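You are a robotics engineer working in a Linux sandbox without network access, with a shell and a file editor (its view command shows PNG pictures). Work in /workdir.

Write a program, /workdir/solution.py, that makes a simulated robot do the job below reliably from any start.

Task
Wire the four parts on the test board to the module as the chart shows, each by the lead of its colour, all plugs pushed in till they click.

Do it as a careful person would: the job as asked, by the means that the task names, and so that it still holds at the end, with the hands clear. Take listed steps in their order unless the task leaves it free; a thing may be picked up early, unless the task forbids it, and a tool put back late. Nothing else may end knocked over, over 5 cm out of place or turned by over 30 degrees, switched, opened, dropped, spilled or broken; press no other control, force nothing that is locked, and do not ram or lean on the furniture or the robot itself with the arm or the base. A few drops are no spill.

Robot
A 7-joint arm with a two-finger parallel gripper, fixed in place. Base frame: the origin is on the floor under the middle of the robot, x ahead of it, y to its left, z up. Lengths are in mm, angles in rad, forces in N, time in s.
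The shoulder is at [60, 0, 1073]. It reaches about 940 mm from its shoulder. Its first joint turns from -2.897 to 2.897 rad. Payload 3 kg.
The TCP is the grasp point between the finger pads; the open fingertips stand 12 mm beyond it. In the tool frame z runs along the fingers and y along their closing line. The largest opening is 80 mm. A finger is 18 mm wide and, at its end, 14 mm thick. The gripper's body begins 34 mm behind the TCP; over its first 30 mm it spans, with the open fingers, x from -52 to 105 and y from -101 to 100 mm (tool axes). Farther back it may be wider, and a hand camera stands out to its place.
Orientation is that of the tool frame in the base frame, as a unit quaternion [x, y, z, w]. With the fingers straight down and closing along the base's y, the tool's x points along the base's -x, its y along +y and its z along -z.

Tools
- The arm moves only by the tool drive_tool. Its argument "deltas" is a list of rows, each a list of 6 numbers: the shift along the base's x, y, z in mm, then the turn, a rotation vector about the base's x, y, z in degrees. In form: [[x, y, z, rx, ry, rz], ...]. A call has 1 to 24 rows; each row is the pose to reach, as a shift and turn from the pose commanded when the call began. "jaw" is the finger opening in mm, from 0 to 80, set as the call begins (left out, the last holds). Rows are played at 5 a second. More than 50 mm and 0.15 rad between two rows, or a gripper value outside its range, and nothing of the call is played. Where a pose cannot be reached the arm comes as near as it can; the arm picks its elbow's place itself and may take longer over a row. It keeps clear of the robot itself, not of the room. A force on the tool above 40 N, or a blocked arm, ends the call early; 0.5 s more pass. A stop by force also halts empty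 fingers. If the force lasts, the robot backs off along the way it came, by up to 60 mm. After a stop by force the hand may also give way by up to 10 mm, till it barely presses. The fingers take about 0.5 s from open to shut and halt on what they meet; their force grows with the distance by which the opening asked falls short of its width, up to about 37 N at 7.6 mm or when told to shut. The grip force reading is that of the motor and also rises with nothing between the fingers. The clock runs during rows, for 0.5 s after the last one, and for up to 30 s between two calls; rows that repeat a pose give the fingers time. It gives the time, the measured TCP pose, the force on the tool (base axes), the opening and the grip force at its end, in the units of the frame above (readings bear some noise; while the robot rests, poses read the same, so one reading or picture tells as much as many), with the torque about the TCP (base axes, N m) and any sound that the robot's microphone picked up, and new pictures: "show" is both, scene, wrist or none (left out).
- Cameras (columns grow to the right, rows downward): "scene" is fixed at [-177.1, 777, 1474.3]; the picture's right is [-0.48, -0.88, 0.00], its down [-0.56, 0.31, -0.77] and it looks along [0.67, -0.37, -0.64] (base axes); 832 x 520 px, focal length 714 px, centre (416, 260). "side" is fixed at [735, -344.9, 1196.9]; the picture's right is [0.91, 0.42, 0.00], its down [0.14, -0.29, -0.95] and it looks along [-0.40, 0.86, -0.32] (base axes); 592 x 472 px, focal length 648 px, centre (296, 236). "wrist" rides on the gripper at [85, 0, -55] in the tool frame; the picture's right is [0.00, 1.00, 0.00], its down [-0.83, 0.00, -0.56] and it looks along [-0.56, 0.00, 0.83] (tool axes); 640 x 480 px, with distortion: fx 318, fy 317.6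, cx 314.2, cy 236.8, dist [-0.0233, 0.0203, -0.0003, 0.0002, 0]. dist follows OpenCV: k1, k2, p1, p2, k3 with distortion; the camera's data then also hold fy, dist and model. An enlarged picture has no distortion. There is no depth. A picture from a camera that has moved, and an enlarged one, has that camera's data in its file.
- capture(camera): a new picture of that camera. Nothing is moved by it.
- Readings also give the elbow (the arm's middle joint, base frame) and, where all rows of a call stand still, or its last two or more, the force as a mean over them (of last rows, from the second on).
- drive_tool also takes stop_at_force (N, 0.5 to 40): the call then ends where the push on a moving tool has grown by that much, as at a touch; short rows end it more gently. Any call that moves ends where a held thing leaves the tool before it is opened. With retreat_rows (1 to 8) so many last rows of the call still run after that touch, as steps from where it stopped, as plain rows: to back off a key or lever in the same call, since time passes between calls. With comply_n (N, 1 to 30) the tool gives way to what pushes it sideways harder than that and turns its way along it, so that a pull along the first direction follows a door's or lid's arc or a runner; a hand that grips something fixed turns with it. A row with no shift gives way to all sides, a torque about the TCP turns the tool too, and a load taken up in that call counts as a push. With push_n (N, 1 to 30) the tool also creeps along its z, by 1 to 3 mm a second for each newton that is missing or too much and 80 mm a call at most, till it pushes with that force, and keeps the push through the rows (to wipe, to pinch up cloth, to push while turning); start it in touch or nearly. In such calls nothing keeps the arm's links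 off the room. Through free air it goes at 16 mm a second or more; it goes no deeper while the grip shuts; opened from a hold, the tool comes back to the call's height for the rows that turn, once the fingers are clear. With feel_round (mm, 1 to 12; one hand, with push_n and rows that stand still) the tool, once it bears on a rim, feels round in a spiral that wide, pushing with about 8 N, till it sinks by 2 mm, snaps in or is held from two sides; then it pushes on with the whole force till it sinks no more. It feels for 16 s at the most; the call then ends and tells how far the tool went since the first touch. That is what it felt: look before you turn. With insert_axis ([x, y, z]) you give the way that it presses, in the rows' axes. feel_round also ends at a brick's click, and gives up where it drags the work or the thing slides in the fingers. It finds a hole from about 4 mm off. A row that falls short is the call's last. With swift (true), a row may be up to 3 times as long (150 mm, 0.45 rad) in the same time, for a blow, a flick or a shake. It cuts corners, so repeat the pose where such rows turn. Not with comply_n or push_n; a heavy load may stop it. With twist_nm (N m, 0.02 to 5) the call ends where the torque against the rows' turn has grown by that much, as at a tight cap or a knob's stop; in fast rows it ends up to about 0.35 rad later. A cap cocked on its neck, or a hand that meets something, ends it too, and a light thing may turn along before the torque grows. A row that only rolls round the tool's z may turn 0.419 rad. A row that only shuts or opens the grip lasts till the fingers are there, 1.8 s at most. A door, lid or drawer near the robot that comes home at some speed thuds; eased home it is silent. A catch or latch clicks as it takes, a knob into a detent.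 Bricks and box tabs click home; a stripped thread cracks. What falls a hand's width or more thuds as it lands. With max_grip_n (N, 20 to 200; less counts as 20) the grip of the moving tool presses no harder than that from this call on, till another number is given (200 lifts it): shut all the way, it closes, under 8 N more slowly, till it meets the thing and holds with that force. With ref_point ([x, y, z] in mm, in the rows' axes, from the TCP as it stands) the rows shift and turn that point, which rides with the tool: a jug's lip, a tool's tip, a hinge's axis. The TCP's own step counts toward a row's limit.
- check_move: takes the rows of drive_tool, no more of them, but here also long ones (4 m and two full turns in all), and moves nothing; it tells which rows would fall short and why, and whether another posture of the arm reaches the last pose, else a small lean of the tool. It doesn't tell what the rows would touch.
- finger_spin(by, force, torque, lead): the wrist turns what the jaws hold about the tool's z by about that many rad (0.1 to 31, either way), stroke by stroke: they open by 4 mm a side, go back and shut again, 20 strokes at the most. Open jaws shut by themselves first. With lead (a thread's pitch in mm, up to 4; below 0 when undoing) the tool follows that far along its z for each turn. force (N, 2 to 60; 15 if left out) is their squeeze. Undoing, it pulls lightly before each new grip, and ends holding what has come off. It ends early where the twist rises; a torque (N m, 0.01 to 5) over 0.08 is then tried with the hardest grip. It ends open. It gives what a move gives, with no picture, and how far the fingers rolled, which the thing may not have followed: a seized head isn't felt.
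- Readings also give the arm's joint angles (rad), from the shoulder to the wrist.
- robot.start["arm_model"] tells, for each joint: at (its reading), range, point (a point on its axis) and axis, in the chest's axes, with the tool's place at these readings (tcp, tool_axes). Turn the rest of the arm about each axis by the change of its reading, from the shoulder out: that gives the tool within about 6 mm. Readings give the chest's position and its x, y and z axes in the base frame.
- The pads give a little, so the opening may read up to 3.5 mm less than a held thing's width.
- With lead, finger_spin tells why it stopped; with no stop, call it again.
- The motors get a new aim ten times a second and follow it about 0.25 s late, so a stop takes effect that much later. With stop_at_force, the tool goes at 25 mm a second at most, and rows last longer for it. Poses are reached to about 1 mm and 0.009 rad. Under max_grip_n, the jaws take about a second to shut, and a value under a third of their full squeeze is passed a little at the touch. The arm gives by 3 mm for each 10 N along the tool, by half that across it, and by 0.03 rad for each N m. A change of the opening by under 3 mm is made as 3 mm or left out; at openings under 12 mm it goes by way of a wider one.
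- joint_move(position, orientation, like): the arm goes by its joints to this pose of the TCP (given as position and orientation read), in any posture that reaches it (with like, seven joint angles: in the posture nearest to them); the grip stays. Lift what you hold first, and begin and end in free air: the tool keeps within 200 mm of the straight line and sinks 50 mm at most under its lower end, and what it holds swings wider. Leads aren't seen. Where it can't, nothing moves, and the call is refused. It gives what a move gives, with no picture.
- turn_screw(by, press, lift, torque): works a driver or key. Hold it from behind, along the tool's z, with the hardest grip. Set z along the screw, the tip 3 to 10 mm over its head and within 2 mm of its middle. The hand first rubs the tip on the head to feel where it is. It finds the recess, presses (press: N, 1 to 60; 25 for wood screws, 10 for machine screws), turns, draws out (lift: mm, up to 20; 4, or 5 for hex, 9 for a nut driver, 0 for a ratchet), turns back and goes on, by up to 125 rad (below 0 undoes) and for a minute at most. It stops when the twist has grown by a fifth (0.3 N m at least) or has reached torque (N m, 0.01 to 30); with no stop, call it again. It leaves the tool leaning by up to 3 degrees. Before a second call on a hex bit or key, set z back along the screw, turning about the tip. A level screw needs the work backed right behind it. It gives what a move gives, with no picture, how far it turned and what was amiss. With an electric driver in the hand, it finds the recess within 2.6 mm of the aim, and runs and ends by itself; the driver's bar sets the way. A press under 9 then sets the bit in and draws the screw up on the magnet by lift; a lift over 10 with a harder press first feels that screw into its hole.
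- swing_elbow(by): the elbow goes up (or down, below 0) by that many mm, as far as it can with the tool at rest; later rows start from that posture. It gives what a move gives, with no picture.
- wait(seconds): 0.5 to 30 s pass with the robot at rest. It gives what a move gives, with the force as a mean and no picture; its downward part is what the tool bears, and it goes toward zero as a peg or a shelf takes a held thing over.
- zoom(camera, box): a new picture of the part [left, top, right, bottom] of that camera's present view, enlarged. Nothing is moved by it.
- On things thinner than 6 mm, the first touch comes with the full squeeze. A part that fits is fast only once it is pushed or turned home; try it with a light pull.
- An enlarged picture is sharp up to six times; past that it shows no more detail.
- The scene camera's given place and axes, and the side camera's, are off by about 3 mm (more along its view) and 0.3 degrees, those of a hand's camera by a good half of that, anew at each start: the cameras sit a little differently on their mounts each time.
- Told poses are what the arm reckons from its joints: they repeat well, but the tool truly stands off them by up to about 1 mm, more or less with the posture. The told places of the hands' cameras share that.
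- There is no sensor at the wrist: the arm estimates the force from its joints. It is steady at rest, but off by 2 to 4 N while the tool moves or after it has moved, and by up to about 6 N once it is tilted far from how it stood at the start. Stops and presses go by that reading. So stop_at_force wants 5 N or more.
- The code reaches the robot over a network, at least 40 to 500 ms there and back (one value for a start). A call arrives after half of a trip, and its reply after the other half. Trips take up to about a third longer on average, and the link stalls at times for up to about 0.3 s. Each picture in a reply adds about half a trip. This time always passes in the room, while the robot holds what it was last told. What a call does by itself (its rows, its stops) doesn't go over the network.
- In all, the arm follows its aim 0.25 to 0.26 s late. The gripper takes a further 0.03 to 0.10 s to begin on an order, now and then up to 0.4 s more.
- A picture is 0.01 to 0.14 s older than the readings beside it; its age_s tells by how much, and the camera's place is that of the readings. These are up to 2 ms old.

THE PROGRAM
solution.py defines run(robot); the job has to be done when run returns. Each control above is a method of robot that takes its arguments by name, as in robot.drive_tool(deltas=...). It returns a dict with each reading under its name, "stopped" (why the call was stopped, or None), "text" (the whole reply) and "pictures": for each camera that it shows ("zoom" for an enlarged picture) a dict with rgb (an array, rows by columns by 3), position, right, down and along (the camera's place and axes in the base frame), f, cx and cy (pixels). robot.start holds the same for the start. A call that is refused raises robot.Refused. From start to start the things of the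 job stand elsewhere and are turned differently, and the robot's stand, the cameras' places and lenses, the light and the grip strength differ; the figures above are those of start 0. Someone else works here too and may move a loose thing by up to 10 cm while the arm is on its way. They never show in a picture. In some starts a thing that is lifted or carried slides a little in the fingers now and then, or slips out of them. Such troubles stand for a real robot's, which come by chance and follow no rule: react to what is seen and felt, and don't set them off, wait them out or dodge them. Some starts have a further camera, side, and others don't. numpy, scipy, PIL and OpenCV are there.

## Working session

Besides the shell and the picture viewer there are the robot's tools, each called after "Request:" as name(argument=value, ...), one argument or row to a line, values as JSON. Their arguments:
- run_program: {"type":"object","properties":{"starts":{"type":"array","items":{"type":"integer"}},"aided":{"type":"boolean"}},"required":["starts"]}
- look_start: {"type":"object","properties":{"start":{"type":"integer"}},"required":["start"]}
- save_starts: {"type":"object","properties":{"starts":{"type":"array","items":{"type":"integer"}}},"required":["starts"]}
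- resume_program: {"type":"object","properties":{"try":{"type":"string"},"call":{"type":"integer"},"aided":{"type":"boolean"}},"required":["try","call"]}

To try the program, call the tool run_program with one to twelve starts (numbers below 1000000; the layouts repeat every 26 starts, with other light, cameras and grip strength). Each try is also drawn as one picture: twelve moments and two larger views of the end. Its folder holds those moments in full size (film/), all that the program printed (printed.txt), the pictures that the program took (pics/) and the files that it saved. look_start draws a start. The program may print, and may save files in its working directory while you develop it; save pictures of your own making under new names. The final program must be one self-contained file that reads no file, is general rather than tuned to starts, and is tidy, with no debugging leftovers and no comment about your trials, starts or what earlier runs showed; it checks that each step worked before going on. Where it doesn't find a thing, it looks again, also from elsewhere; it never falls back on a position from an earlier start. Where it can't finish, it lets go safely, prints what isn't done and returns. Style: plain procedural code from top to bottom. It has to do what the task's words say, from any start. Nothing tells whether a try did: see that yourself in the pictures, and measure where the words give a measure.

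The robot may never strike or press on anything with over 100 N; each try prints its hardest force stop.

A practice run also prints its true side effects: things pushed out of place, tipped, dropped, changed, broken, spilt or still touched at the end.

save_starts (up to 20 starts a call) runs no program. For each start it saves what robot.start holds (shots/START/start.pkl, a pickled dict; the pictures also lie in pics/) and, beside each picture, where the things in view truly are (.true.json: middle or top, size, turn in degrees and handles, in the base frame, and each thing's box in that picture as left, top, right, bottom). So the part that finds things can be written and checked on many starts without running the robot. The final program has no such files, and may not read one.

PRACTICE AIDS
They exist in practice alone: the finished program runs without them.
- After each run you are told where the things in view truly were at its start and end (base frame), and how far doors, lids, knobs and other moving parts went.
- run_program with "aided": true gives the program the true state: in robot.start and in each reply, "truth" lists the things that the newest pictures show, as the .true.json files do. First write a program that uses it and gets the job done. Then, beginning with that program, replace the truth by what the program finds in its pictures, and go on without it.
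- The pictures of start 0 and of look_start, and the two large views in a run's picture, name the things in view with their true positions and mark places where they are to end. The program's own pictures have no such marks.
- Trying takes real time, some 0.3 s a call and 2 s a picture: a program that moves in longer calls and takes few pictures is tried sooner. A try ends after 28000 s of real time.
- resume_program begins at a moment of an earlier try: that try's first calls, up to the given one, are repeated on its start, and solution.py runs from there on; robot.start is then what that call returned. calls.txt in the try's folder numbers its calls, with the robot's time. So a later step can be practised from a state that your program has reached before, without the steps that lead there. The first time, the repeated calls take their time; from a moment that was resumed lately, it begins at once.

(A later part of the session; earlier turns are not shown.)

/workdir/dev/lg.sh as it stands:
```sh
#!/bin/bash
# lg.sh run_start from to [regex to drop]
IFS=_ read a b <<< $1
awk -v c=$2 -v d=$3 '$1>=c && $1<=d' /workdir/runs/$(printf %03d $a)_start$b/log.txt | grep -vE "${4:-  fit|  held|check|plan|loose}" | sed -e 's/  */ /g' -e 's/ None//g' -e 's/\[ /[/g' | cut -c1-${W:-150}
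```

View /workdir/view/m.png

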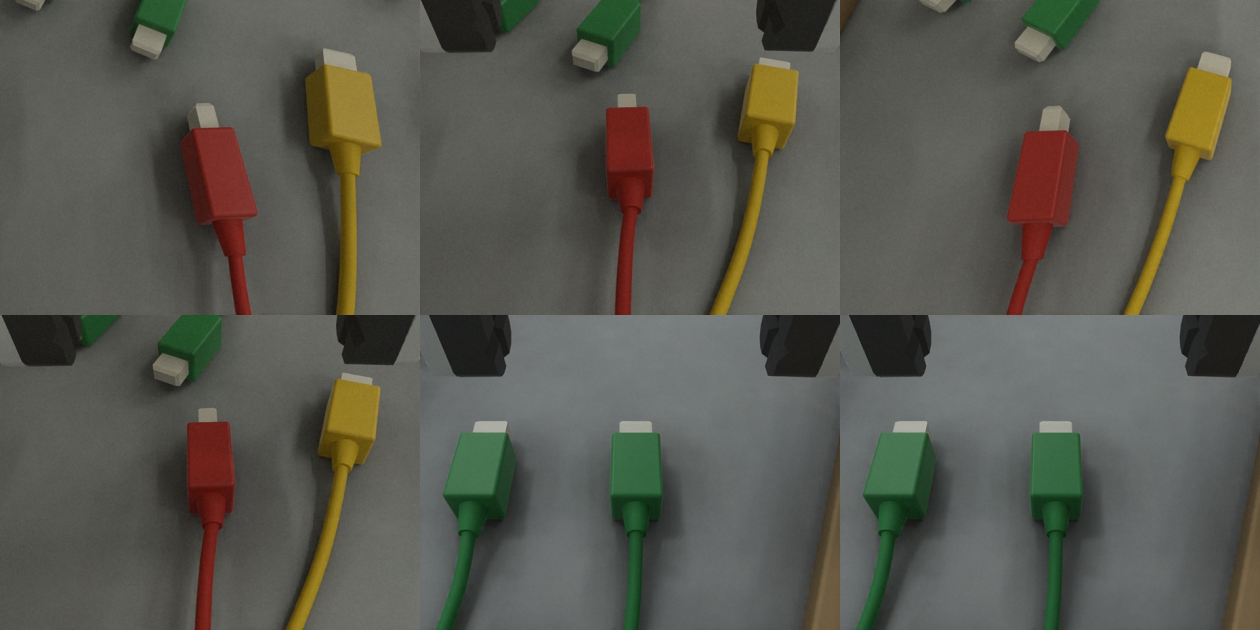

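Request:
run_program(
  starts=[35,36,37,38,39,40,41,42,43,44,45,46],
)

```text
start 35: the program ran to its end; ended at 341 s after 220 calls; force stops 0; side effects: none; picture: runs/034_start35/film.png
truly, at the start (base frame, mm): red lead middle [252.0, 575.0, 743.0]; red plug middle [355.0, 539.0, 747.0], turned -122.0 degrees; red plug middle [328.0, 497.0, 747.0], turned -122.0 degrees; blue lead middle [507.0, 301.0, 743.0]; blue plug middle [405.0, 338.0, 747.0], turned 83.0 degrees; blue plug middle [399.0, 288.0, 747.0], turned 83.0 degrees; yellow lead middle [247.0, 461.0, 743.0]; yellow plug middle [351.0, 427.0, 747.0], turned -121.0 degrees; yellow plug middle [325.0, 384.0, 747.0], turned -121.0 degrees; green lead middle [483.0, 417.0, 743.0]; green plug middle [419.0, 505.0, 747.0], turned 49.0 degrees; green plug middle [387.0, 467.0, 747.0], turned 49.0 degrees
truly, at the end (base frame, mm): red lead middle [312.0, 579.0, 761.0]; red plug middle [291.0, 723.0, 782.0], turned -44.0 degrees; red plug middle [456.0, 557.0, 782.0], turned -45.0 degrees; blue lead middle [376.0, 509.0, 766.0]; blue plug middle [516.0, 498.0, 782.0], turned -45.0 degrees; blue plug middle [362.0, 652.0, 782.0], turned -45.0 degrees; yellow lead middle [440.0, 447.0, 762.0]; yellow plug middle [427.0, 587.0, 782.0], turned -45.0 degrees; yellow plug middle [581.0, 433.0, 782.0], turned -46.0 degrees; green lead middle [538.0, 392.0, 762.0]; green plug middle [652.0, 362.0, 782.0], turned -45.0 degrees; green plug middle [486.0, 528.0, 782.0], turned 135.0 degrees; wiring chart middle [707.0, 715.0, 873.0], turned -42.0 degrees
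Trying again: the fingers did not get down to the plug
Done: all plugs are in their sockets.

start 36: the program ran to its end; ended at 272 s after 195 calls; force stops 0; side effects: none; picture: runs/034_start36/film.png
truly, at the start (base frame, mm): red lead middle [281.0, 497.0, 743.0]; red plug middle [385.0, 463.0, 747.0], turned -121.0 degrees; red plug middle [359.0, 420.0, 747.0], turned -121.0 degrees; blue lead middle [457.0, 121.0, 743.0]; blue plug middle [427.0, 226.0, 747.0], turned 29.0 degrees; blue plug middle [383.0, 202.0, 747.0], turned 29.0 degrees; yellow lead middle [190.0, 437.0, 743.0]; yellow plug middle [297.0, 418.0, 747.0], turned -113.0 degrees; yellow plug middle [278.0, 372.0, 747.0], turned -113.0 degrees; green lead middle [503.0, 293.0, 743.0]; green plug middle [445.0, 385.0, 747.0], turned 46.0 degrees; green plug middle [410.0, 349.0, 747.0], turned 46.0 degrees
truly, at the end (base frame, mm): red lead middle [347.0, 474.0, 761.0]; red plug middle [326.0, 617.0, 782.0], turned -44.0 degrees; red plug middle [492.0, 451.0, 782.0], turned -45.0 degrees; blue lead middle [411.0, 403.0, 770.0]; blue plug middle [551.0, 392.0, 782.0], turned -45.0 degrees; blue plug middle [397.0, 546.0, 782.0], turned -45.0 degrees; yellow lead middle [475.0, 341.0, 762.0]; yellow plug middle [462.0, 481.0, 782.0], turned -45.0 degrees; yellow plug middle [616.0, 327.0, 782.0], turned -45.0 degrees; green lead middle [553.0, 277.0, 768.0]; green plug middle [687.0, 256.0, 782.0], turned -46.0 degrees; green plug middle [522.0, 422.0, 782.0], turned 135.0 degrees; wiring chart middle [597.0, 679.0, 873.0], turned -40.0 degrees
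Done: all plugs are in their sockets.

start 37: the program ran to its end; ended at 335 s after 211 calls; force stops 0; side effects: none; picture: runs/034_start37/film.png
truly, at the start (base frame, mm): red lead middle [342.0, 618.0, 743.0]; red plug middle [428.0, 551.0, 747.0], turned -141.0 degrees; red plug middle [389.0, 520.0, 747.0], turned -142.0 degrees; blue lead middle [498.0, 365.0, 743.0]; blue plug middle [406.0, 424.0, 747.0], turned 71.0 degrees; blue plug middle [390.0, 377.0, 747.0], turned 71.0 degrees; yellow lead middle [281.0, 554.0, 743.0]; yellow plug middle [365.0, 484.0, 747.0], turned -143.0 degrees; yellow plug middle [325.0, 454.0, 747.0], turned -143.0 degrees; green lead middle [580.0, 410.0, 743.0]; green plug middle [494.0, 483.0, 747.0], turned 74.0 degrees; green plug middle [480.0, 435.0, 747.0], turned 74.0 degrees
truly, at the end (base frame, mm): red lead middle [359.0, 648.0, 763.0]; red plug middle [327.0, 758.0, 782.0], turned -45.0 degrees; red plug middle [492.0, 593.0, 782.0], turned -45.0 degrees; blue lead middle [412.0, 544.0, 768.0]; blue plug middle [551.0, 533.0, 782.0], turned -45.0 degrees; blue plug middle [397.0, 687.0, 782.0], turned -45.0 degrees; yellow lead middle [476.0, 482.0, 763.0]; yellow plug middle [462.0, 622.0, 782.0], turned -45.0 degrees; yellow plug middle [617.0, 468.0, 782.0], turned -45.0 degrees; green lead middle [560.0, 423.0, 769.0]; green plug middle [687.0, 397.0, 782.0], turned -45.0 degrees; green plug middle [522.0, 563.0, 782.0], turned 135.0 degrees; wiring chart middle [670.0, 762.0, 873.0], turned -46.0 degrees
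Trying again: the plug was lost or held back on the way
Done: all plugs are in their sockets.

start 38: the program ran to its end; ended at 299 s after 212 calls; force stops 0; side effects: none; picture: runs/034_start38/film.png
truly, at the start (base frame, mm): red lead middle [281.0, 610.0, 743.0]; red plug middle [386.0, 578.0, 747.0], turned -120.0 degrees; red plug middle [361.0, 535.0, 747.0], turned -120.0 degrees; blue lead middle [529.0, 323.0, 744.0]; blue plug middle [443.0, 389.0, 747.0], turned 67.0 degrees; blue plug middle [421.0, 343.0, 747.0], turned 66.0 degrees; yellow lead middle [189.0, 522.0, 743.0]; yellow plug middle [296.0, 496.0, 747.0], turned -117.0 degrees; yellow plug middle [273.0, 452.0, 747.0], turned -117.0 degrees; green lead middle [497.0, 401.0, 743.0]; green plug middle [466.0, 505.0, 747.0], turned 30.0 degrees; green plug middle [423.0, 480.0, 747.0], turned 30.0 degrees
truly, at the end (base frame, mm): red lead middle [348.0, 615.0, 761.0]; red plug middle [327.0, 758.0, 782.0], turned -44.0 degrees; red plug middle [492.0, 593.0, 782.0], turned -45.0 degrees; blue lead middle [411.0, 547.0, 762.0]; blue plug middle [551.0, 533.0, 782.0], turned -45.0 degrees; blue plug middle [397.0, 687.0, 782.0], turned -45.0 degrees; yellow lead middle [475.0, 481.0, 764.0]; yellow plug middle [462.0, 622.0, 782.0], turned -45.0 degrees; yellow plug middle [617.0, 468.0, 782.0], turned -45.0 degrees; green lead middle [545.0, 418.0, 762.0]; green plug middle [687.0, 397.0, 782.0], turned -45.0 degrees; green plug middle [522.0, 563.0, 782.0], turned -45.0 degrees; wiring chart middle [781.0, 678.0, 873.0], turned -54.0 degrees
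Trying again: the hand met something on its way
Done: all plugs are in their sockets.

start 39: the program ran to its end; ended at 283 s after 194 calls; force stops 0; side effects: none; picture: runs/034_start39/film.png
truly, at the start (base frame, mm): red lead middle [393.0, 590.0, 743.0]; red plug middle [474.0, 517.0, 747.0], turned -145.0 degrees; red plug middle [433.0, 488.0, 747.0], turned -145.0 degrees; blue lead middle [635.0, 236.0, 743.0]; blue plug middle [556.0, 311.0, 747.0], turned 59.0 degrees; blue plug middle [531.0, 268.0, 747.0], turned 59.0 degrees; yellow lead middle [333.0, 431.0, 743.0]; yellow plug middle [419.0, 364.0, 747.0], turned -141.0 degrees; yellow plug middle [380.0, 333.0, 747.0], turned -141.0 degrees; green lead middle [577.0, 361.0, 743.0]; green plug middle [517.0, 450.0, 747.0], turned 44.0 degrees; green plug middle [480.0, 415.0, 747.0], turned 44.0 degrees
truly, at the end (base frame, mm): red lead middle [425.0, 572.0, 765.0]; red plug middle [397.0, 687.0, 782.0], turned -44.0 degrees; red plug middle [563.0, 522.0, 782.0], turned -45.0 degrees; blue lead middle [484.0, 473.0, 767.0]; blue plug middle [622.0, 462.0, 782.0], turned -45.0 degrees; blue plug middle [468.0, 616.0, 783.0], turned -44.0 degrees; yellow lead middle [545.0, 410.0, 767.0]; yellow plug middle [533.0, 551.0, 782.0], turned -45.0 degrees; yellow plug middle [687.0, 397.0, 782.0], turned -46.0 degrees; green lead middle [626.0, 348.0, 768.0]; green plug middle [757.0, 326.0, 782.0], turned -47.0 degrees; green plug middle [593.0, 492.0, 782.0], turned 135.0 degrees; wiring chart middle [806.0, 636.0, 873.0], turned -42.0 degrees
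Done: all plugs are in their sockets.

start 40: the program ran to its end; ended at 295 s after 195 calls; force stops 0; side effects: none; picture: runs/034_start40/film.png
truly, at the start (base frame, mm): red lead middle [260.0, 649.0, 743.0]; red plug middle [342.0, 577.0, 747.0], turned -145.0 degrees; red plug middle [301.0, 548.0, 747.0], turned -145.0 degrees; blue lead middle [450.0, 270.0, 743.0]; blue plug middle [368.0, 342.0, 747.0], turned 62.0 degrees; blue plug middle [345.0, 298.0, 747.0], turned 62.0 degrees; yellow lead middle [171.0, 582.0, 743.0]; yellow plug middle [253.0, 510.0, 747.0], turned -145.0 degrees; yellow plug middle [212.0, 481.0, 747.0], turned -145.0 degrees; green lead middle [440.0, 413.0, 743.0]; green plug middle [402.0, 515.0, 747.0], turned 34.0 degrees; green plug middle [360.0, 487.0, 747.0], turned 34.0 degrees
truly, at the end (base frame, mm): red lead middle [315.0, 584.0, 763.0]; red plug middle [292.0, 721.0, 782.0], turned -40.0 degrees; red plug middle [456.0, 557.0, 781.0], turned -46.0 degrees; blue lead middle [375.0, 511.0, 763.0]; blue plug middle [516.0, 498.0, 782.0], turned -45.0 degrees; blue plug middle [362.0, 652.0, 782.0], turned -45.0 degrees; yellow lead middle [468.0, 455.0, 767.0]; yellow plug middle [427.0, 586.0, 782.0], turned -43.0 degrees; yellow plug middle [581.0, 433.0, 782.0], turned -45.0 degrees; green lead middle [510.0, 382.0, 761.0]; green plug middle [652.0, 362.0, 782.0], turned -45.0 degrees; green plug middle [486.0, 527.0, 782.0], turned -44.0 degrees
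Done: all plugs are in their sockets.

start 41: the program ran to its end; ended at 308 s after 197 calls; force stops 0; side effects: none; picture: runs/034_start41/film.png
truly, at the start (base frame, mm): red lead middle [276.0, 556.0, 743.0]; red plug middle [366.0, 491.0, 747.0], turned -147.0 degrees; red plug middle [324.0, 464.0, 747.0], turned -147.0 degrees; blue lead middle [485.0, 191.0, 743.0]; blue plug middle [406.0, 266.0, 747.0], turned 59.0 degrees; blue plug middle [381.0, 223.0, 747.0], turned 61.0 degrees; yellow lead middle [221.0, 354.0, 743.0]; yellow plug middle [330.0, 354.0, 747.0], turned -104.0 degrees; yellow plug middle [318.0, 305.0, 747.0], turned -104.0 degrees; green lead middle [505.0, 278.0, 743.0]; green plug middle [441.0, 364.0, 747.0], turned 46.0 degrees; green plug middle [408.0, 329.0, 747.0], turned 52.0 degrees
truly, at the end (base frame, mm): red lead middle [351.0, 473.0, 762.0]; red plug middle [326.0, 617.0, 782.0], turned -44.0 degrees; red plug middle [492.0, 451.0, 782.0], turned -45.0 degrees; blue lead middle [412.0, 402.0, 769.0]; blue plug middle [551.0, 392.0, 782.0], turned -45.0 degrees; blue plug middle [397.0, 546.0, 782.0], turned -45.0 degrees; yellow lead middle [476.0, 340.0, 763.0]; yellow plug middle [462.0, 481.0, 782.0], turned -45.0 degrees; yellow plug middle [617.0, 327.0, 782.0], turned -45.0 degrees; green lead middle [553.0, 277.0, 768.0]; green plug middle [687.0, 256.0, 782.0], turned -45.0 degrees; green plug middle [522.0, 422.0, 782.0], turned 135.0 degrees; wiring chart middle [642.0, 658.0, 873.0], turned -54.0 degrees
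Done: all plugs are in their sockets.

start 42: the program ran to its end; ended at 308 s after 211 calls; force stops 0; side effects: none; picture: runs/034_start42/film.png
truly, at the start (base frame, mm): red lead middle [413.0, 561.0, 743.0]; red plug middle [486.0, 480.0, 747.0], turned -151.0 degrees; red plug middle [443.0, 456.0, 747.0], turned -151.0 degrees; blue lead middle [567.0, 260.0, 743.0]; blue plug middle [483.0, 330.0, 747.0], turned 63.0 degrees; blue plug middle [461.0, 286.0, 747.0], turned 63.0 degrees; yellow lead middle [289.0, 376.0, 743.0]; yellow plug middle [398.0, 373.0, 747.0], turned -105.0 degrees; yellow plug middle [385.0, 325.0, 747.0], turned -105.0 degrees; green lead middle [628.0, 351.0, 743.0]; green plug middle [558.0, 435.0, 747.0], turned 53.0 degrees; green plug middle [528.0, 395.0, 747.0], turned 53.0 degrees
truly, at the end (base frame, mm): red lead middle [471.0, 547.0, 768.0]; red plug middle [432.0, 652.0, 782.0], turned -44.0 degrees; red plug middle [598.0, 487.0, 782.0], turned -45.0 degrees; blue lead middle [519.0, 439.0, 764.0]; blue plug middle [658.0, 427.0, 782.0], turned -45.0 degrees; blue plug middle [503.0, 582.0, 782.0], turned -45.0 degrees; yellow lead middle [581.0, 375.0, 766.0]; yellow plug middle [568.0, 516.0, 782.0], turned -45.0 degrees; yellow plug middle [723.0, 362.0, 782.0], turned -45.0 degrees; green lead middle [674.0, 320.0, 766.0]; green plug middle [793.0, 292.0, 782.0], turned -45.0 degrees; green plug middle [628.0, 457.0, 782.0], turned 135.0 degrees; wiring chart middle [866.0, 591.0, 873.0], turned -43.0 degrees
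Done: all plugs are in their sockets.

start 43: the program ran to its end; ended at 279 s after 196 calls; force stops 0; side effects: none; picture: runs/034_start43/film.png
truly, at the start (base frame, mm): red lead middle [279.0, 513.0, 743.0]; red plug middle [362.0, 442.0, 747.0], turned -144.0 degrees; red plug middle [321.0, 413.0, 747.0], turned -144.0 degrees; blue lead middle [475.0, 237.0, 745.0]; blue plug middle [392.0, 304.0, 747.0], turned 64.0 degrees; blue plug middle [366.0, 260.0, 747.0], turned 64.0 degrees; yellow lead middle [210.0, 416.0, 743.0]; yellow plug middle [304.0, 361.0, 747.0], turned -134.0 degrees; yellow plug middle [269.0, 325.0, 747.0], turned -134.0 degrees; green lead middle [518.0, 271.0, 743.0]; green plug middle [475.0, 372.0, 747.0], turned 36.0 degrees; green plug middle [436.0, 341.0, 747.0], turned 37.0 degrees
truly, at the end (base frame, mm): red lead middle [347.0, 480.0, 768.0]; red plug middle [327.0, 617.0, 782.0], turned -45.0 degrees; red plug middle [492.0, 451.0, 782.0], turned 135.0 degrees; blue lead middle [412.0, 402.0, 768.0]; blue plug middle [552.0, 392.0, 782.0], turned -45.0 degrees; blue plug middle [397.0, 546.0, 782.0], turned -45.0 degrees; yellow lead middle [473.0, 341.0, 771.0]; yellow plug middle [462.0, 481.0, 782.0], turned -45.0 degrees; yellow plug middle [617.0, 327.0, 782.0], turned -45.0 degrees; green lead middle [555.0, 276.0, 766.0]; green plug middle [687.0, 256.0, 782.0], turned -45.0 degrees; green plug middle [522.0, 421.0, 782.0], turned 135.0 degrees; wiring chart middle [598.0, 696.0, 873.0], turned -42.0 degrees
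Done: all plugs are in their sockets.

start 44: the program ran to its end; ended at 322 s after 212 calls; force stops 0; side effects: none; picture: runs/034_start44/film.png
truly, at the start (base frame, mm): red lead middle [317.0, 524.0, 745.0]; red plug middle [418.0, 496.0, 747.0], turned -111.0 degrees; red plug middle [400.0, 449.0, 747.0], turned -111.0 degrees; blue lead middle [479.0, 238.0, 743.0]; blue plug middle [397.0, 310.0, 747.0], turned 61.0 degrees; blue plug middle [373.0, 266.0, 747.0], turned 61.0 degrees; yellow lead middle [244.0, 542.0, 743.0]; yellow plug middle [322.0, 466.0, 747.0], turned -147.0 degrees; yellow plug middle [280.0, 439.0, 747.0], turned -147.0 degrees; green lead middle [571.0, 307.0, 743.0]; green plug middle [524.0, 405.0, 747.0], turned 39.0 degrees; green plug middle [485.0, 374.0, 747.0], turned 39.0 degrees
truly, at the end (base frame, mm): red lead middle [345.0, 547.0, 762.0]; red plug middle [326.0, 687.0, 782.0], turned -44.0 degrees; red plug middle [492.0, 522.0, 782.0], turned -45.0 degrees; blue lead middle [411.0, 473.0, 770.0]; blue plug middle [551.0, 463.0, 782.0], turned -45.0 degrees; blue plug middle [397.0, 617.0, 782.0], turned -45.0 degrees; yellow lead middle [475.0, 412.0, 763.0]; yellow plug middle [462.0, 552.0, 782.0], turned -45.0 degrees; yellow plug middle [617.0, 398.0, 782.0], turned -45.0 degrees; green lead middle [553.0, 348.0, 768.0]; green plug middle [687.0, 327.0, 782.0], turned -46.0 degrees; green plug middle [522.0, 492.0, 782.0], turned 135.0 degrees; wiring chart middle [737.0, 631.0, 873.0], turned -50.0 degrees
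Done: all plugs are in their sockets.

start 45: the program ran to its end; ended at 270 s after 195 calls; force stops 0; side effects: none; picture: runs/034_start45/film.png
truly, at the start (base frame, mm): red lead middle [314.0, 671.0, 743.0]; red plug middle [392.0, 595.0, 747.0], turned -147.0 degrees; red plug middle [350.0, 568.0, 747.0], turned -147.0 degrees; blue lead middle [485.0, 368.0, 743.0]; blue plug middle [413.0, 450.0, 747.0], turned 53.0 degrees; blue plug middle [384.0, 408.0, 747.0], turned 54.0 degrees; yellow lead middle [245.0, 586.0, 743.0]; yellow plug middle [325.0, 512.0, 747.0], turned -146.0 degrees; yellow plug middle [283.0, 484.0, 747.0], turned -146.0 degrees; green lead middle [515.0, 381.0, 745.0]; green plug middle [498.0, 487.0, 747.0], turned 20.0 degrees; green plug middle [452.0, 472.0, 747.0], turned 24.0 degrees
truly, at the end (base frame, mm): red lead middle [356.0, 640.0, 768.0]; red plug middle [326.0, 758.0, 782.0], turned -44.0 degrees; red plug middle [492.0, 593.0, 782.0], turned -46.0 degrees; blue lead middle [410.0, 547.0, 762.0]; blue plug middle [551.0, 534.0, 782.0], turned -45.0 degrees; blue plug middle [397.0, 688.0, 782.0], turned -45.0 degrees; yellow lead middle [474.0, 482.0, 764.0]; yellow plug middle [462.0, 622.0, 782.0], turned -44.0 degrees; yellow plug middle [616.0, 469.0, 782.0], turned -47.0 degrees; green lead middle [544.0, 418.0, 761.0]; green plug middle [687.0, 398.0, 782.0], turned -46.0 degrees; green plug middle [522.0, 563.0, 782.0], turned -44.0 degrees; wiring chart middle [620.0, 802.0, 873.0], turned -41.0 degrees
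Done: all plugs are in their sockets.

start 46: the program ran to its end; ended at 308 s after 208 calls; force stops 0; side effects: none; picture: runs/034_start46/film.png
truly, at the start (base frame, mm): red lead middle [373.0, 521.0, 743.0]; red plug middle [455.0, 449.0, 747.0], turned -144.0 degrees; red plug middle [415.0, 420.0, 747.0], turned -144.0 degrees; blue lead middle [557.0, 169.0, 743.0]; blue plug middle [488.0, 253.0, 747.0], turned 52.0 degrees; blue plug middle [457.0, 214.0, 747.0], turned 52.0 degrees; yellow lead middle [404.0, 396.0, 743.0]; yellow plug middle [506.0, 392.0, 747.0], turned -160.0 degrees; yellow plug middle [459.0, 375.0, 747.0], turned -160.0 degrees; green lead middle [640.0, 263.0, 743.0]; green plug middle [574.0, 354.0, 747.0], turned 57.0 degrees; green plug middle [547.0, 312.0, 747.0], turned 57.0 degrees
truly, at the end (base frame, mm): red lead middle [418.0, 482.0, 769.0]; red plug middle [397.0, 616.0, 782.0], turned -43.0 degrees; red plug middle [563.0, 451.0, 783.0], turned 135.0 degrees; blue lead middle [481.0, 404.0, 767.0]; blue plug middle [622.0, 392.0, 782.0], turned -46.0 degrees; blue plug middle [468.0, 546.0, 782.0], turned -45.0 degrees; yellow lead middle [561.0, 335.0, 764.0]; yellow plug middle [533.0, 481.0, 782.0], turned -45.0 degrees; yellow plug middle [686.0, 327.0, 782.0], turned -47.0 degrees; green lead middle [645.0, 285.0, 762.0]; green plug middle [758.0, 256.0, 782.0], turned -46.0 degrees; green plug middle [593.0, 421.0, 782.0], turned -44.0 degrees; wiring chart middle [789.0, 607.0, 873.0], turned -40.0 degrees
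Trying again: the fingers did not close on the plug's sides
Done: all plugs are in their sockets.
```

```bash
cd /workdir; python3 dev/summ.py 34
```

```text
35: | 20 g | 41 g c967 T[47:the fingers did not get down to the p] | 54 g NUDGE | 67 g | 87 r | 108 r(-154,72,8,-97,0,-89) ROLL | 129 y | 149 y | 169 b | 189 b
36: | 20 r | 41 r(-137,94,8,-98,1,-89) ROLL | 62 g | 82 g P | 103 y | 123 y P | 144 b | 164 b
37: | 20 r | 41 r | 61 g | 82 g(-156,-94,9,96,1,21) | 102 y | 122 y T[128:the plug was lost or held back on the] | 135 y | 160 b | 180 b
38: | 20 g | 40 g | 60 r | 80 r(-154,75,8,-97,0,-90) ROLL P | 102 b | 122 b P | 143 y | 163 y ELBOW193 T[194:the hand met something on its way]
39: | 20 r | 40 r | 60 g | 80 g P | 101 b | 121 b P | 143 y | 163 y
40: | 20 r | 40 r | 60 g | 81 g | 101 y | 122 y P | 144 b | 164 b S255(-0.0,5.4,0.84)
41: | 20 r P | 42 r P | 63 g | 83 g P | 104 y | 124 y P | 145 b P | 166 b
42: | 20 g | 40 g | 60 r a LAY | 78 r | 99 r | 119 b | 139 b P | 160 y | 180 y
43: | 20 g | 41 g(-136,-15,8,98,1,89) ROLL P | 63 r | 83 r c60 | 103 b P | 124 b P | 145 y | 165 y
44: | 38 g | 58 g | 78 r | 98 r | 118 y P | 139 y P | 160 b P | 181 b
45: | 20 r | 41 r | 61 g P | 82 g | 102 b | 122 b P | 143 y P | 164 y S21(-0.0,-1.1,0.56)
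46: | 20 g | 40 g | 60 r | 80 r T[87:the fingers did not close on the plug] P | 95 r(-156,109,11,-111,-4,-3) | 116 y | 137 y | 157 b | 177 b
```

```bash
cd /workdir && W=260 dev/lg.sh 34_38 180 212; echo; W=200 dev/lg.sh 34_44 0 34; echo; W=200 dev/lg.sh 34_37 120 158; echo; W=200 dev/lg.sh 34_46 79 100
```

```text
180 267.5 play 4 {'jaw': 80.0} -> [-4.3 -156.2 105.2 -0.1 -0.1 0.1] F [-1.1 -0. -0.6] gap 79.70 
181 267.5 socket -155.00 [0.4 -0.3 -0.1 -0.1 0.1 0. ] 0.71
182 269.1 play 4 {'jaw': 80.0} -> [-5.3 -63.2 105.1 0.1 -0.1 -0. ] F [-0.1 -1.1 -0.7] gap 79.70 
183 269.1 socket -63.00 [0.1 0.2 0. -0.2 -0. 0.3] 0.71
184 270.5 play 3 {'jaw': 80.0} -> [-5.2 -21.4 105.2 -0.1 -0.1 -0. ] F [-0.8 -2.1 -0.3] gap 79.70 
185 270.5 socket -21.00 [0.1 0.1 -0.1 0.2 0. 0.2] 0.85
186 271.9 play 3 {'jaw': 80.0} -> [-4.9 20.8 105. 0.1 -0.1 -0. ] F [0.1 -0.7 -1. ] gap 79.70 
187 271.9 socket 21.00 [0.2 0.3 -0. -0.1 -0. -0. ] 0.71
188 273.3 play 3 {'jaw': 80.0} -> [-5.1 63.3 104.3 0.1 -0.1 -0. ] F [-1.6 -0.3 -0.2] gap 79.70 
189 273.3 socket 63.00 [0.2 -0.1 0.1 0.3 -0.1 0.2] 0.72
190 274.9 play 4 {'jaw': 80.0} -> [-5.2 155.1 104.4 0.1 0.5 0.1] F [-0.8 -0.4 0.2] gap 79.70 
191 274.9 socket 155.00 [0.4 -0.2 -0. 0.2 -0. 0.1] 0.85
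192 276.6 play 4 {'jaw': 80.0} -> [-5.9 248.1 104.4 0.1 0.1 0. ] F [0.5 -0.5 -0.2] gap 79.70 SHORT
193 277.6 ELBOW [1.332, 1.358, -0.407, 0.48, 0.41, 1.342, 0.356] [169.2, 308.1, 1066.0]
194 278.3 play 2 {'jaw': 80.0} -> [-5.9 249.1 105. 0.1 -0. 0.1] F [-1.2 -0.5 -0.4] gap 79.70 SHORT
194 278.3 TROUBLE the hand met something on its way
195 279.3 play 2 {} -> [-5.7 249. 104.9 0.1 -0. 0.1] F [-0.5 -0.8 -1.2] gap 79.70 
196 283.8 play 14 {'jaw': 80.0} -> [-5.1 -253.4 105. 0.2 0.2 -0.2] F [-0.6 -1.3 -0.6] gap 79.70 
197 283.8 socket -255.00 [0.6 -0.1 -0.2 -0.3 0.1 0.3] 0.85
198 285.5 play 4 {'jaw': 80.0} -> [-4.8 -154.3 105.2 0.2 0.1 -0.1] F [-0.9 -1.1 0.3] gap 79.70 
199 285.5 socket -155.00 [0.5 -0.1 -0. -0.1 -0. -0. ] 0.85
200 287.3 play 4 {'jaw': 80.0} -> [-4.7 -63.1 105. 0.1 0.2 -0.2] F [-0.6 -0.6 -0.8] gap 79.70 
201 287.3 socket -63.00 [0.5 0.3 0. -0.2 -0. 0.3] 0.76
202 288.8 play 3 {'jaw': 80.0} -> [-5.7 -20.7 104.6 0.2 0.1 -0.1] F [-0.5 -0.4 -0.5] gap 79.70 
203 288.8 socket -21.00 [0.3 -0.1 0. 0.1 -0. 0.1] 0.85
204 290.2 play 3 {'jaw': 80.0} -> [-5.1 21.1 105. 0.1 0.1 -0.1] F [0. -1.3 -0.1] gap 79.70 
205 290.2 socket 21.00 [0.4 0.2 0.1 -0.1 -0.1 -0. ] 0.69
206 291.6 play 3 {'jaw': 80.0} -> [-5. 62.9 105. 0.1 0.1 -0.1] F [0.2 0.1 -0.7] gap 79.70 
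207 291.6 socket 63.00 [0.1 -0.1 0. 0.3 -0. 0.2] 0.70
208 293.2 play 4 {'jaw': 80.0} -> [-5.9 154.6 104.9 0.1 -0. 0.1] F [0.5 -1.2 0. ] gap 79.70 
209 293.2 socket 155.00 [0.1 0.2 -0.1 0.2 0.1 0.2] 0.85
210 295.2 play 4 {'jaw': 80.0} -> [-7.2 254.6 105.6 -0.1 -0.3 0.1] F [0.1 0.3 -0.1] gap 79.70 
211 295.2 socket 255.00 [0.2 -0.2 -0.1 0.7 0. -0.5] 0.85
212 298.5 play 11 {'jaw': 80.0} -> [-119.5 0.3 299.6 -0.2 19.8 -0.1] F [-0.8 1.4 0.1] gap 79.70 

 0 0.0 board [516. 488. 740. 46.] 0.78
 1 4.0 play 9 {'jaw': 80.0} -> [-120.4 0.2 379.9 -0.3 -29.9 0.2] F [1.5 -1.5 0.5] gap 79.90 
 3 6.5 play 8 {'jaw': 80.0} -> [-120.4 -0.1 299.9 0.1 20. -0.1] F [0.4 0.4 0.5] gap 79.90 
 4 6.5 camera shift [-0.7 -0.3 1.1] -0.18 -0.71 -0.53
 5 8.9 play 7 {'jaw': 80.0} -> [-14.7 0.3 105.1 -0.1 0.3 -0. ] F [-1. 1.8 0.1] gap 79.90 
 7 11.4 play 7 {'jaw': 80.0} -> [-15. 205.2 104.9 -0.1 -0. 0.1] F [-0.4 2.4 0.8] gap 79.90 
 8 11.4 sockets [499.6 484.5 727.2 44. 0. 0. ] 0.05
 9 14.9 play 12 {'jaw': 80.0} -> [-14.8 -205.7 104.6 0.4 0.1 0. ] F [-0.2 0.8 0.2] gap 79.90 
 10 14.9 sockets [494.9 483.2 733.6 43.8 0. 0. ] 5.39
 11 17.5 play 7 {'jaw': 80.0} -> [-0.6 0.3 130.2 0.2 0. 0. ] F [0.6 -0.2 1. ] gap 79.90 
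 13 20.1 play 7 {'jaw': 80.0} -> [0.2 -205.3 130.2 -0.1 -0. 0.1] F [-0.1 0.5 -0.7] gap 79.90 
 15 22.6 play 7 {'jaw': 80.0} -> [-24.8 -0.1 115.2 -0.1 0. 0. ] F [0.6 0.4 -0.2] gap 79.90 
 17 25.1 play 7 {'jaw': 80.0} -> [-25.3 -205.2 114.9 -0.1 -0. 0.1] F [-0. 0.8 -0.1] gap 79.90 
 18 25.1 sockets [494.8 483.1 733.8 43.8 0. 0. ] 5.71
 18 25.1 board [518. 514. 740. 45.] 0.82
 19 29.2 play 10 {'jaw': 80.0} -> [-119.9 0.1 380.4 -0.3 -30. 0.2] F [1.1 -0.7 -0.7] gap 79.90 
 21 31.8 play 8 {'jaw': 80.0} -> [-120.6 -0.5 299.7 -0.2 20. -0.1] F [-2.8 1.5 -0.6] gap 79.90 
 22 31.8 camera shift [-0.7 -0.3 1.1] -0.18 -0.72 -0.53
 23 34.2 play 7 {'jaw': 80.0} -> [-14.8 0.1 105. 0. -0.1 -0.1] F [-1.1 2. 0.3] gap 79.90 
 24 34.2 sockets [515.7 515.4 739. 45.1 0. 0. ] 0.03
 25 36.8 play 7 {'jaw': 80.0} -> [-14.6 205. 105. -0.1 -0.2 -0.1] F [-0.1 1.1 1. ] gap 79.90 
 26 36.8 sockets [515.8 515.3 739.1 44.9 0. 0. ] 0.25
 27 40.4 play 12 {'jaw': 80.0} -> [-14.6 -205. 104.6 0.1 -0. 0.1] F [-1.6 0.8 0.9] gap 79.90 
 28 40.4 sockets [515.9 515.4 739.2 45. 0. 0. ] 0.29
 29 43.4 play 10 {'jaw': 80.0} -> [-120.2 -0.2 380.5 0.1 -30. -0.1] F [0.7 -0.8 0. ] gap 79.90 
 31 46.0 play 8 {} -> [-120.1 -0.3 299.9 -0. 19.8 0.1] F [-1.4 1.3 -0.6] gap 79.90 
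 32 46.0 likeness [98. 97. 98. 97.] [70. 81. 77. 79.] [0 1 2 3]
 32 46.0 likeness [85. 85. 88. 89.] [48. 43. 48. 49.] [2 0 3 1]
 33 48.4 play 2 {'jaw': 80.0} -> [-120. -0.3 300.1 -0. 19.8 0.1] F [-1.6 1.1 -0.7] gap 79.90 

121 199.0 play 4 {'jaw': 60.0} -> [-229.1 44.6 67.3 -105. 0.1 -0.1] F [0.6 0.8 1.2] gap 60.00 
122 199.0 plug yellow [-229. 41.2 7.4 -98.6 0.4 0.4] for -155.00
123 199.0 grip [-228.4 45.5 15.3 -98.7 -9.6 0.5] 21.50 [3. 0. -8.5 0. 10. 0. ] 1 crowd 0
124 201.5 play 3 {'jaw': 21.5} -> [-227.6 50.1 43.4 -98.5 -9.5 0.4] F [0.1 -0.4 1.9] gap 22.10 
125 204.0 play 9 {'stop_at_force': 9} -> [-228.6 45.1 14.8 -98.6 -9.5 0.4] F [0.6 -0. 1.6] gap 22.10 
126 205.5 play 3 {'jaw': 0.0} -> [-228.6 45.3 14.9 -98.6 -9.5 0.4] F [1. 0.1 1.9] gap 15.40 
127 207.2 play 5 {} -> [-227.5 50.3 75.7 -98.8 0.1 -0.1] F [0.6 1.2 1.3] gap 15.50 
128 208.9 play 17 {} -> [-165.8 -24.5 74.2 -62.3 -3.3 -0.2] F [1.1 0.4 0.7] gap 0.00 stopped in row 6: the held thing left the tool; the commanded pose is 
128 208.9 TROUBLE the plug was lost or held back on the way
129 210.2 play 3 {} -> [-166. -24.6 105.5 -62.3 -3.3 -0.2] F [0.6 1. -0.4] gap 0.00 
130 212.9 play 10 {'jaw': 80.0} -> [-120.2 -0.4 300.3 -0. 20. -0.1] F [-0.2 -0.1 1. ] gap 80.00 
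132 216.8 play 13 {'jaw': 60.0} -> [-216.6 -80.5 107.6 -82.7 0.1 0.2] F [-0.1 1.3 1.4] gap 60.00 
134 218.7 play 4 {'jaw': 60.0} -> [-169.4 -15.8 67.1 -82.6 -0.1 0.1] F [0.8 -0. 0.1] gap 60.00 
135 218.7 plug yellow [-167.7 -17.2 6.9 -81.6 0.1 -0.7] for -155.00
136 218.7 grip [-168.7 -9.9 14.8 -81.5 -9.9 -0.8] 21.50 [5.9 0. -9. 0. 10. 0. ] 1 crowd 3
137 222.4 play 3 {'jaw': 21.5} -> [-168.6 -4.9 43.1 -81.5 -9.9 -0.7] F [1.1 0.6 1.6] gap 22.10 
138 224.8 play 9 {'stop_at_force': 9} -> [-168.1 -8.3 23.3 -81.5 -9.8 -0.9] F [-0.4 0.1 1.6] gap 22.10 stopped in row 8: the force on the tool changed by as much as was aske 
139 225.9 play 2 {} -> [-168.9 -8.9 21.6 -81.5 -9.8 -0.9] F [0.3 0.4 1.8] gap 22.10 
140 227.0 play 2 {} -> [-168.9 -8.8 19.7 -81.5 -9.9 -0.7] F [0.6 0.7 2.2] gap 22.10 
141 228.1 play 2 {} -> [-168.1 -10. 17.7 -81.5 -9.9 -0.7] F [0.6 0.7 2.3] gap 22.10 
142 229.2 play 2 {} -> [-169.3 -9.7 15.8 -81.5 -9.9 -0.7] F [0.8 0.3 1.5] gap 22.10 
143 230.3 play 2 {} -> [-169.3 -9.6 15.8 -81.5 -9.9 -0.7] F [0.8 0.3 1.4] gap 22.10 
144 231.8 play 3 {'jaw': 0.0} -> [-169.3 -9.6 16. -81.5 -9.9 -0.7] F [0.7 0.4 1.6] gap 15.40 
145 233.5 play 5 {} -> [-168.7 -4.8 75.9 -81.4 0.1 0.2] F [1. 1. 1.3] gap 15.40 
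146 237.1 play 14 {} -> [-46.8 -155.2 49.9 -0.2 -10.1 0.1] F [-0.4 0.6 0.9] gap 15.40 
147 237.1 aim [6.4 -0.1 -10.3 -0.2 7. 0.6] socket [0. 0.1 0.2]
148 238.6 play 2 {} -> [-34. -154.6 51.8 0.4 -7. -0.8] F [0.7 1.1 0.3] gap 15.40 
149 240.7 play 7 {} -> [-27. -155. 51.6 0.4 -6.7 -0.8] F [-6.9 1.5 1.9] gap 15.40 
149 240.7 pushed: short 6.37 push 7.57 off [-0.3 0. 0.1 0.2 -0.2] clicked False
150 242.2 play 4 {} -> [-24.8 -154.9 51.4 0.3 -6.6 -0.8] F [-12.2 0.8 3.2] gap 15.40 
150 242.2 pushed: short 4.25 push 12.94 off [-0.2 -0.2 0. 0.3 -0.1] clicked False
151 243.7 play 4 {} -> [-20.2 -154.8 51.5 0.3 -6.6 -0.8] F [-10.7 0.1 3.2] gap 15.40 snap 
151 243.7 pushed: short -0.34 push 11.46 off [-0.1 -0.1 0. 0.3 -0.1] clicked True
152 244.8 play 2 {} -> [-20.2 -154.8 51.5 0.3 -6.7 -0.8] F [-1.1 0.5 0.4] gap 15.40 
153 246.3 play 3 {'jaw': 25.0} -> [-20.2 -154.8 51.5 0.3 -6.7 -0.8] F [-0.4 0.6 0.5] gap 25.30 
154 247.8 play 4 {} -> [-25.3 -154.5 91. 0.3 -6.7 -0.8] F [0.7 0.7 1.1] gap 25.30 
155 250.5 play 9 {'jaw': 80.0} -> [-120.3 0.2 300.1 0.3 19.9 0.2] F [0.4 0.1 0.4] gap 80.00 
157 255.3 play 18 {'jaw': 60.0} -> [-269.5 -19.3 106.9 120. 0. 0.2] F [1.8 -0.3 1.8] gap 60.00 

 79 119.5 play 4 {'jaw': 60.0} -> [-140. 105.1 66.7 -105. 0. -0.2] F [0.3 -0.6 -0.2] gap 59.60 
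 80 119.5 plug red [-138.1 103.5 8. -99. 0.5 -0. ] for 21.00
 82 119.5 grip [-135.9 112.3 16.5 -99. -19.5 -5. ] 21.65 [5.6 0. -11.1 0. 20. 0. ] 1 crowd 1
 83 125.0 play 4 {'jaw': 21.65} -> [-132.1 120.8 43.5 -99.1 -19.4 -4.6] F [-0.3 1.8 0. ] gap 21.80 
 84 127.3 play 9 {'stop_at_force': 9} -> [-136.2 112.4 16.7 -99. -19.5 -5.1] F [-2.1 1. 2.8] gap 21.50 
 85 128.7 play 3 {'jaw': 0.0} -> [-136.2 112.4 16.8 -99. -19.5 -5. ] F [-0.2 1.9 0.5] gap 19.60 
 86 130.1 play 3 {'jaw': 28.6} -> [-136.2 112.4 17. -99. -19.5 -5. ] F [-0.2 0.2 0.7] gap 28.50 
 87 131.5 play 4 {} -> [-130.4 125. 54.2 -99. -19.5 -5. ] F [-0.4 0.4 -0.2] gap 28.50 
 87 131.5 TROUBLE the fingers did not close on the plug's sides
 88 132.9 play 4 {} -> [-130.9 125.4 105.2 -99. -19.5 -5. ] F [1.4 1.4 -0.2] gap 28.50 
 89 136.7 play 16 {'jaw': 80.0} -> [-119.7 0.3 299.5 0.3 20. -0. ] F [-0.4 -0. 0.1] gap 79.90 
 90 138.3 POSTURE [1.4 0.4 -0.9 1.7 0.2 1.5 -0.3] -> [1.044, 0.328, -0.398, 1.696, 0.079, 1.489, -0.166] [-120. 0.6 299.5 0.2 20. 0.2]
 92 142.9 play 17 {'jaw': 60.0} -> [-229.2 80.7 107.1 -112.5 0.2 -0.4] F [0.8 -0.2 -0.2] gap 59.90 
 94 144.5 play 4 {'jaw': 60.0} -> [-156.2 113.3 66.6 -112.5 0.1 -0.5] F [-0.4 -0.4 -0.5] gap 59.90 
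 95 144.5 plug red [-156.7 109.6 11.2 -111.9 -4.4 -3.3] for 21.00
 96 144.5 grip [-153.3 116.8 18.5 -111.3 -14.4 -3.4] 21.50 [5.9 0. -9. 0. 10. 0. ] 1 crowd 0
 97 146.9 play 3 {'jaw': 21.5} -> [-149.1 122.4 45.8 -111.3 -14.4 -3.4] F [0.6 -0.3 0.1] gap 21.80 
 98 149.3 play 9 {'stop_at_force': 9} -> [-153.6 117.2 18.5 -111.4 -14.4 -3.2] F [-0.6 0.4 -0.2] gap 21.80 
 99 150.7 play 3 {'jaw': 0.0} -> [-153.5 117.3 18.5 -111.4 -14.3 -3.2] F [-0.7 0.1 -0.3] gap 15.20 
100 152.3 play 5 {} -> [-148.5 122.8 74.6 -111. 0.1 -0.3] F [0.4 -0.3 -0.6] gap 15.20 
```

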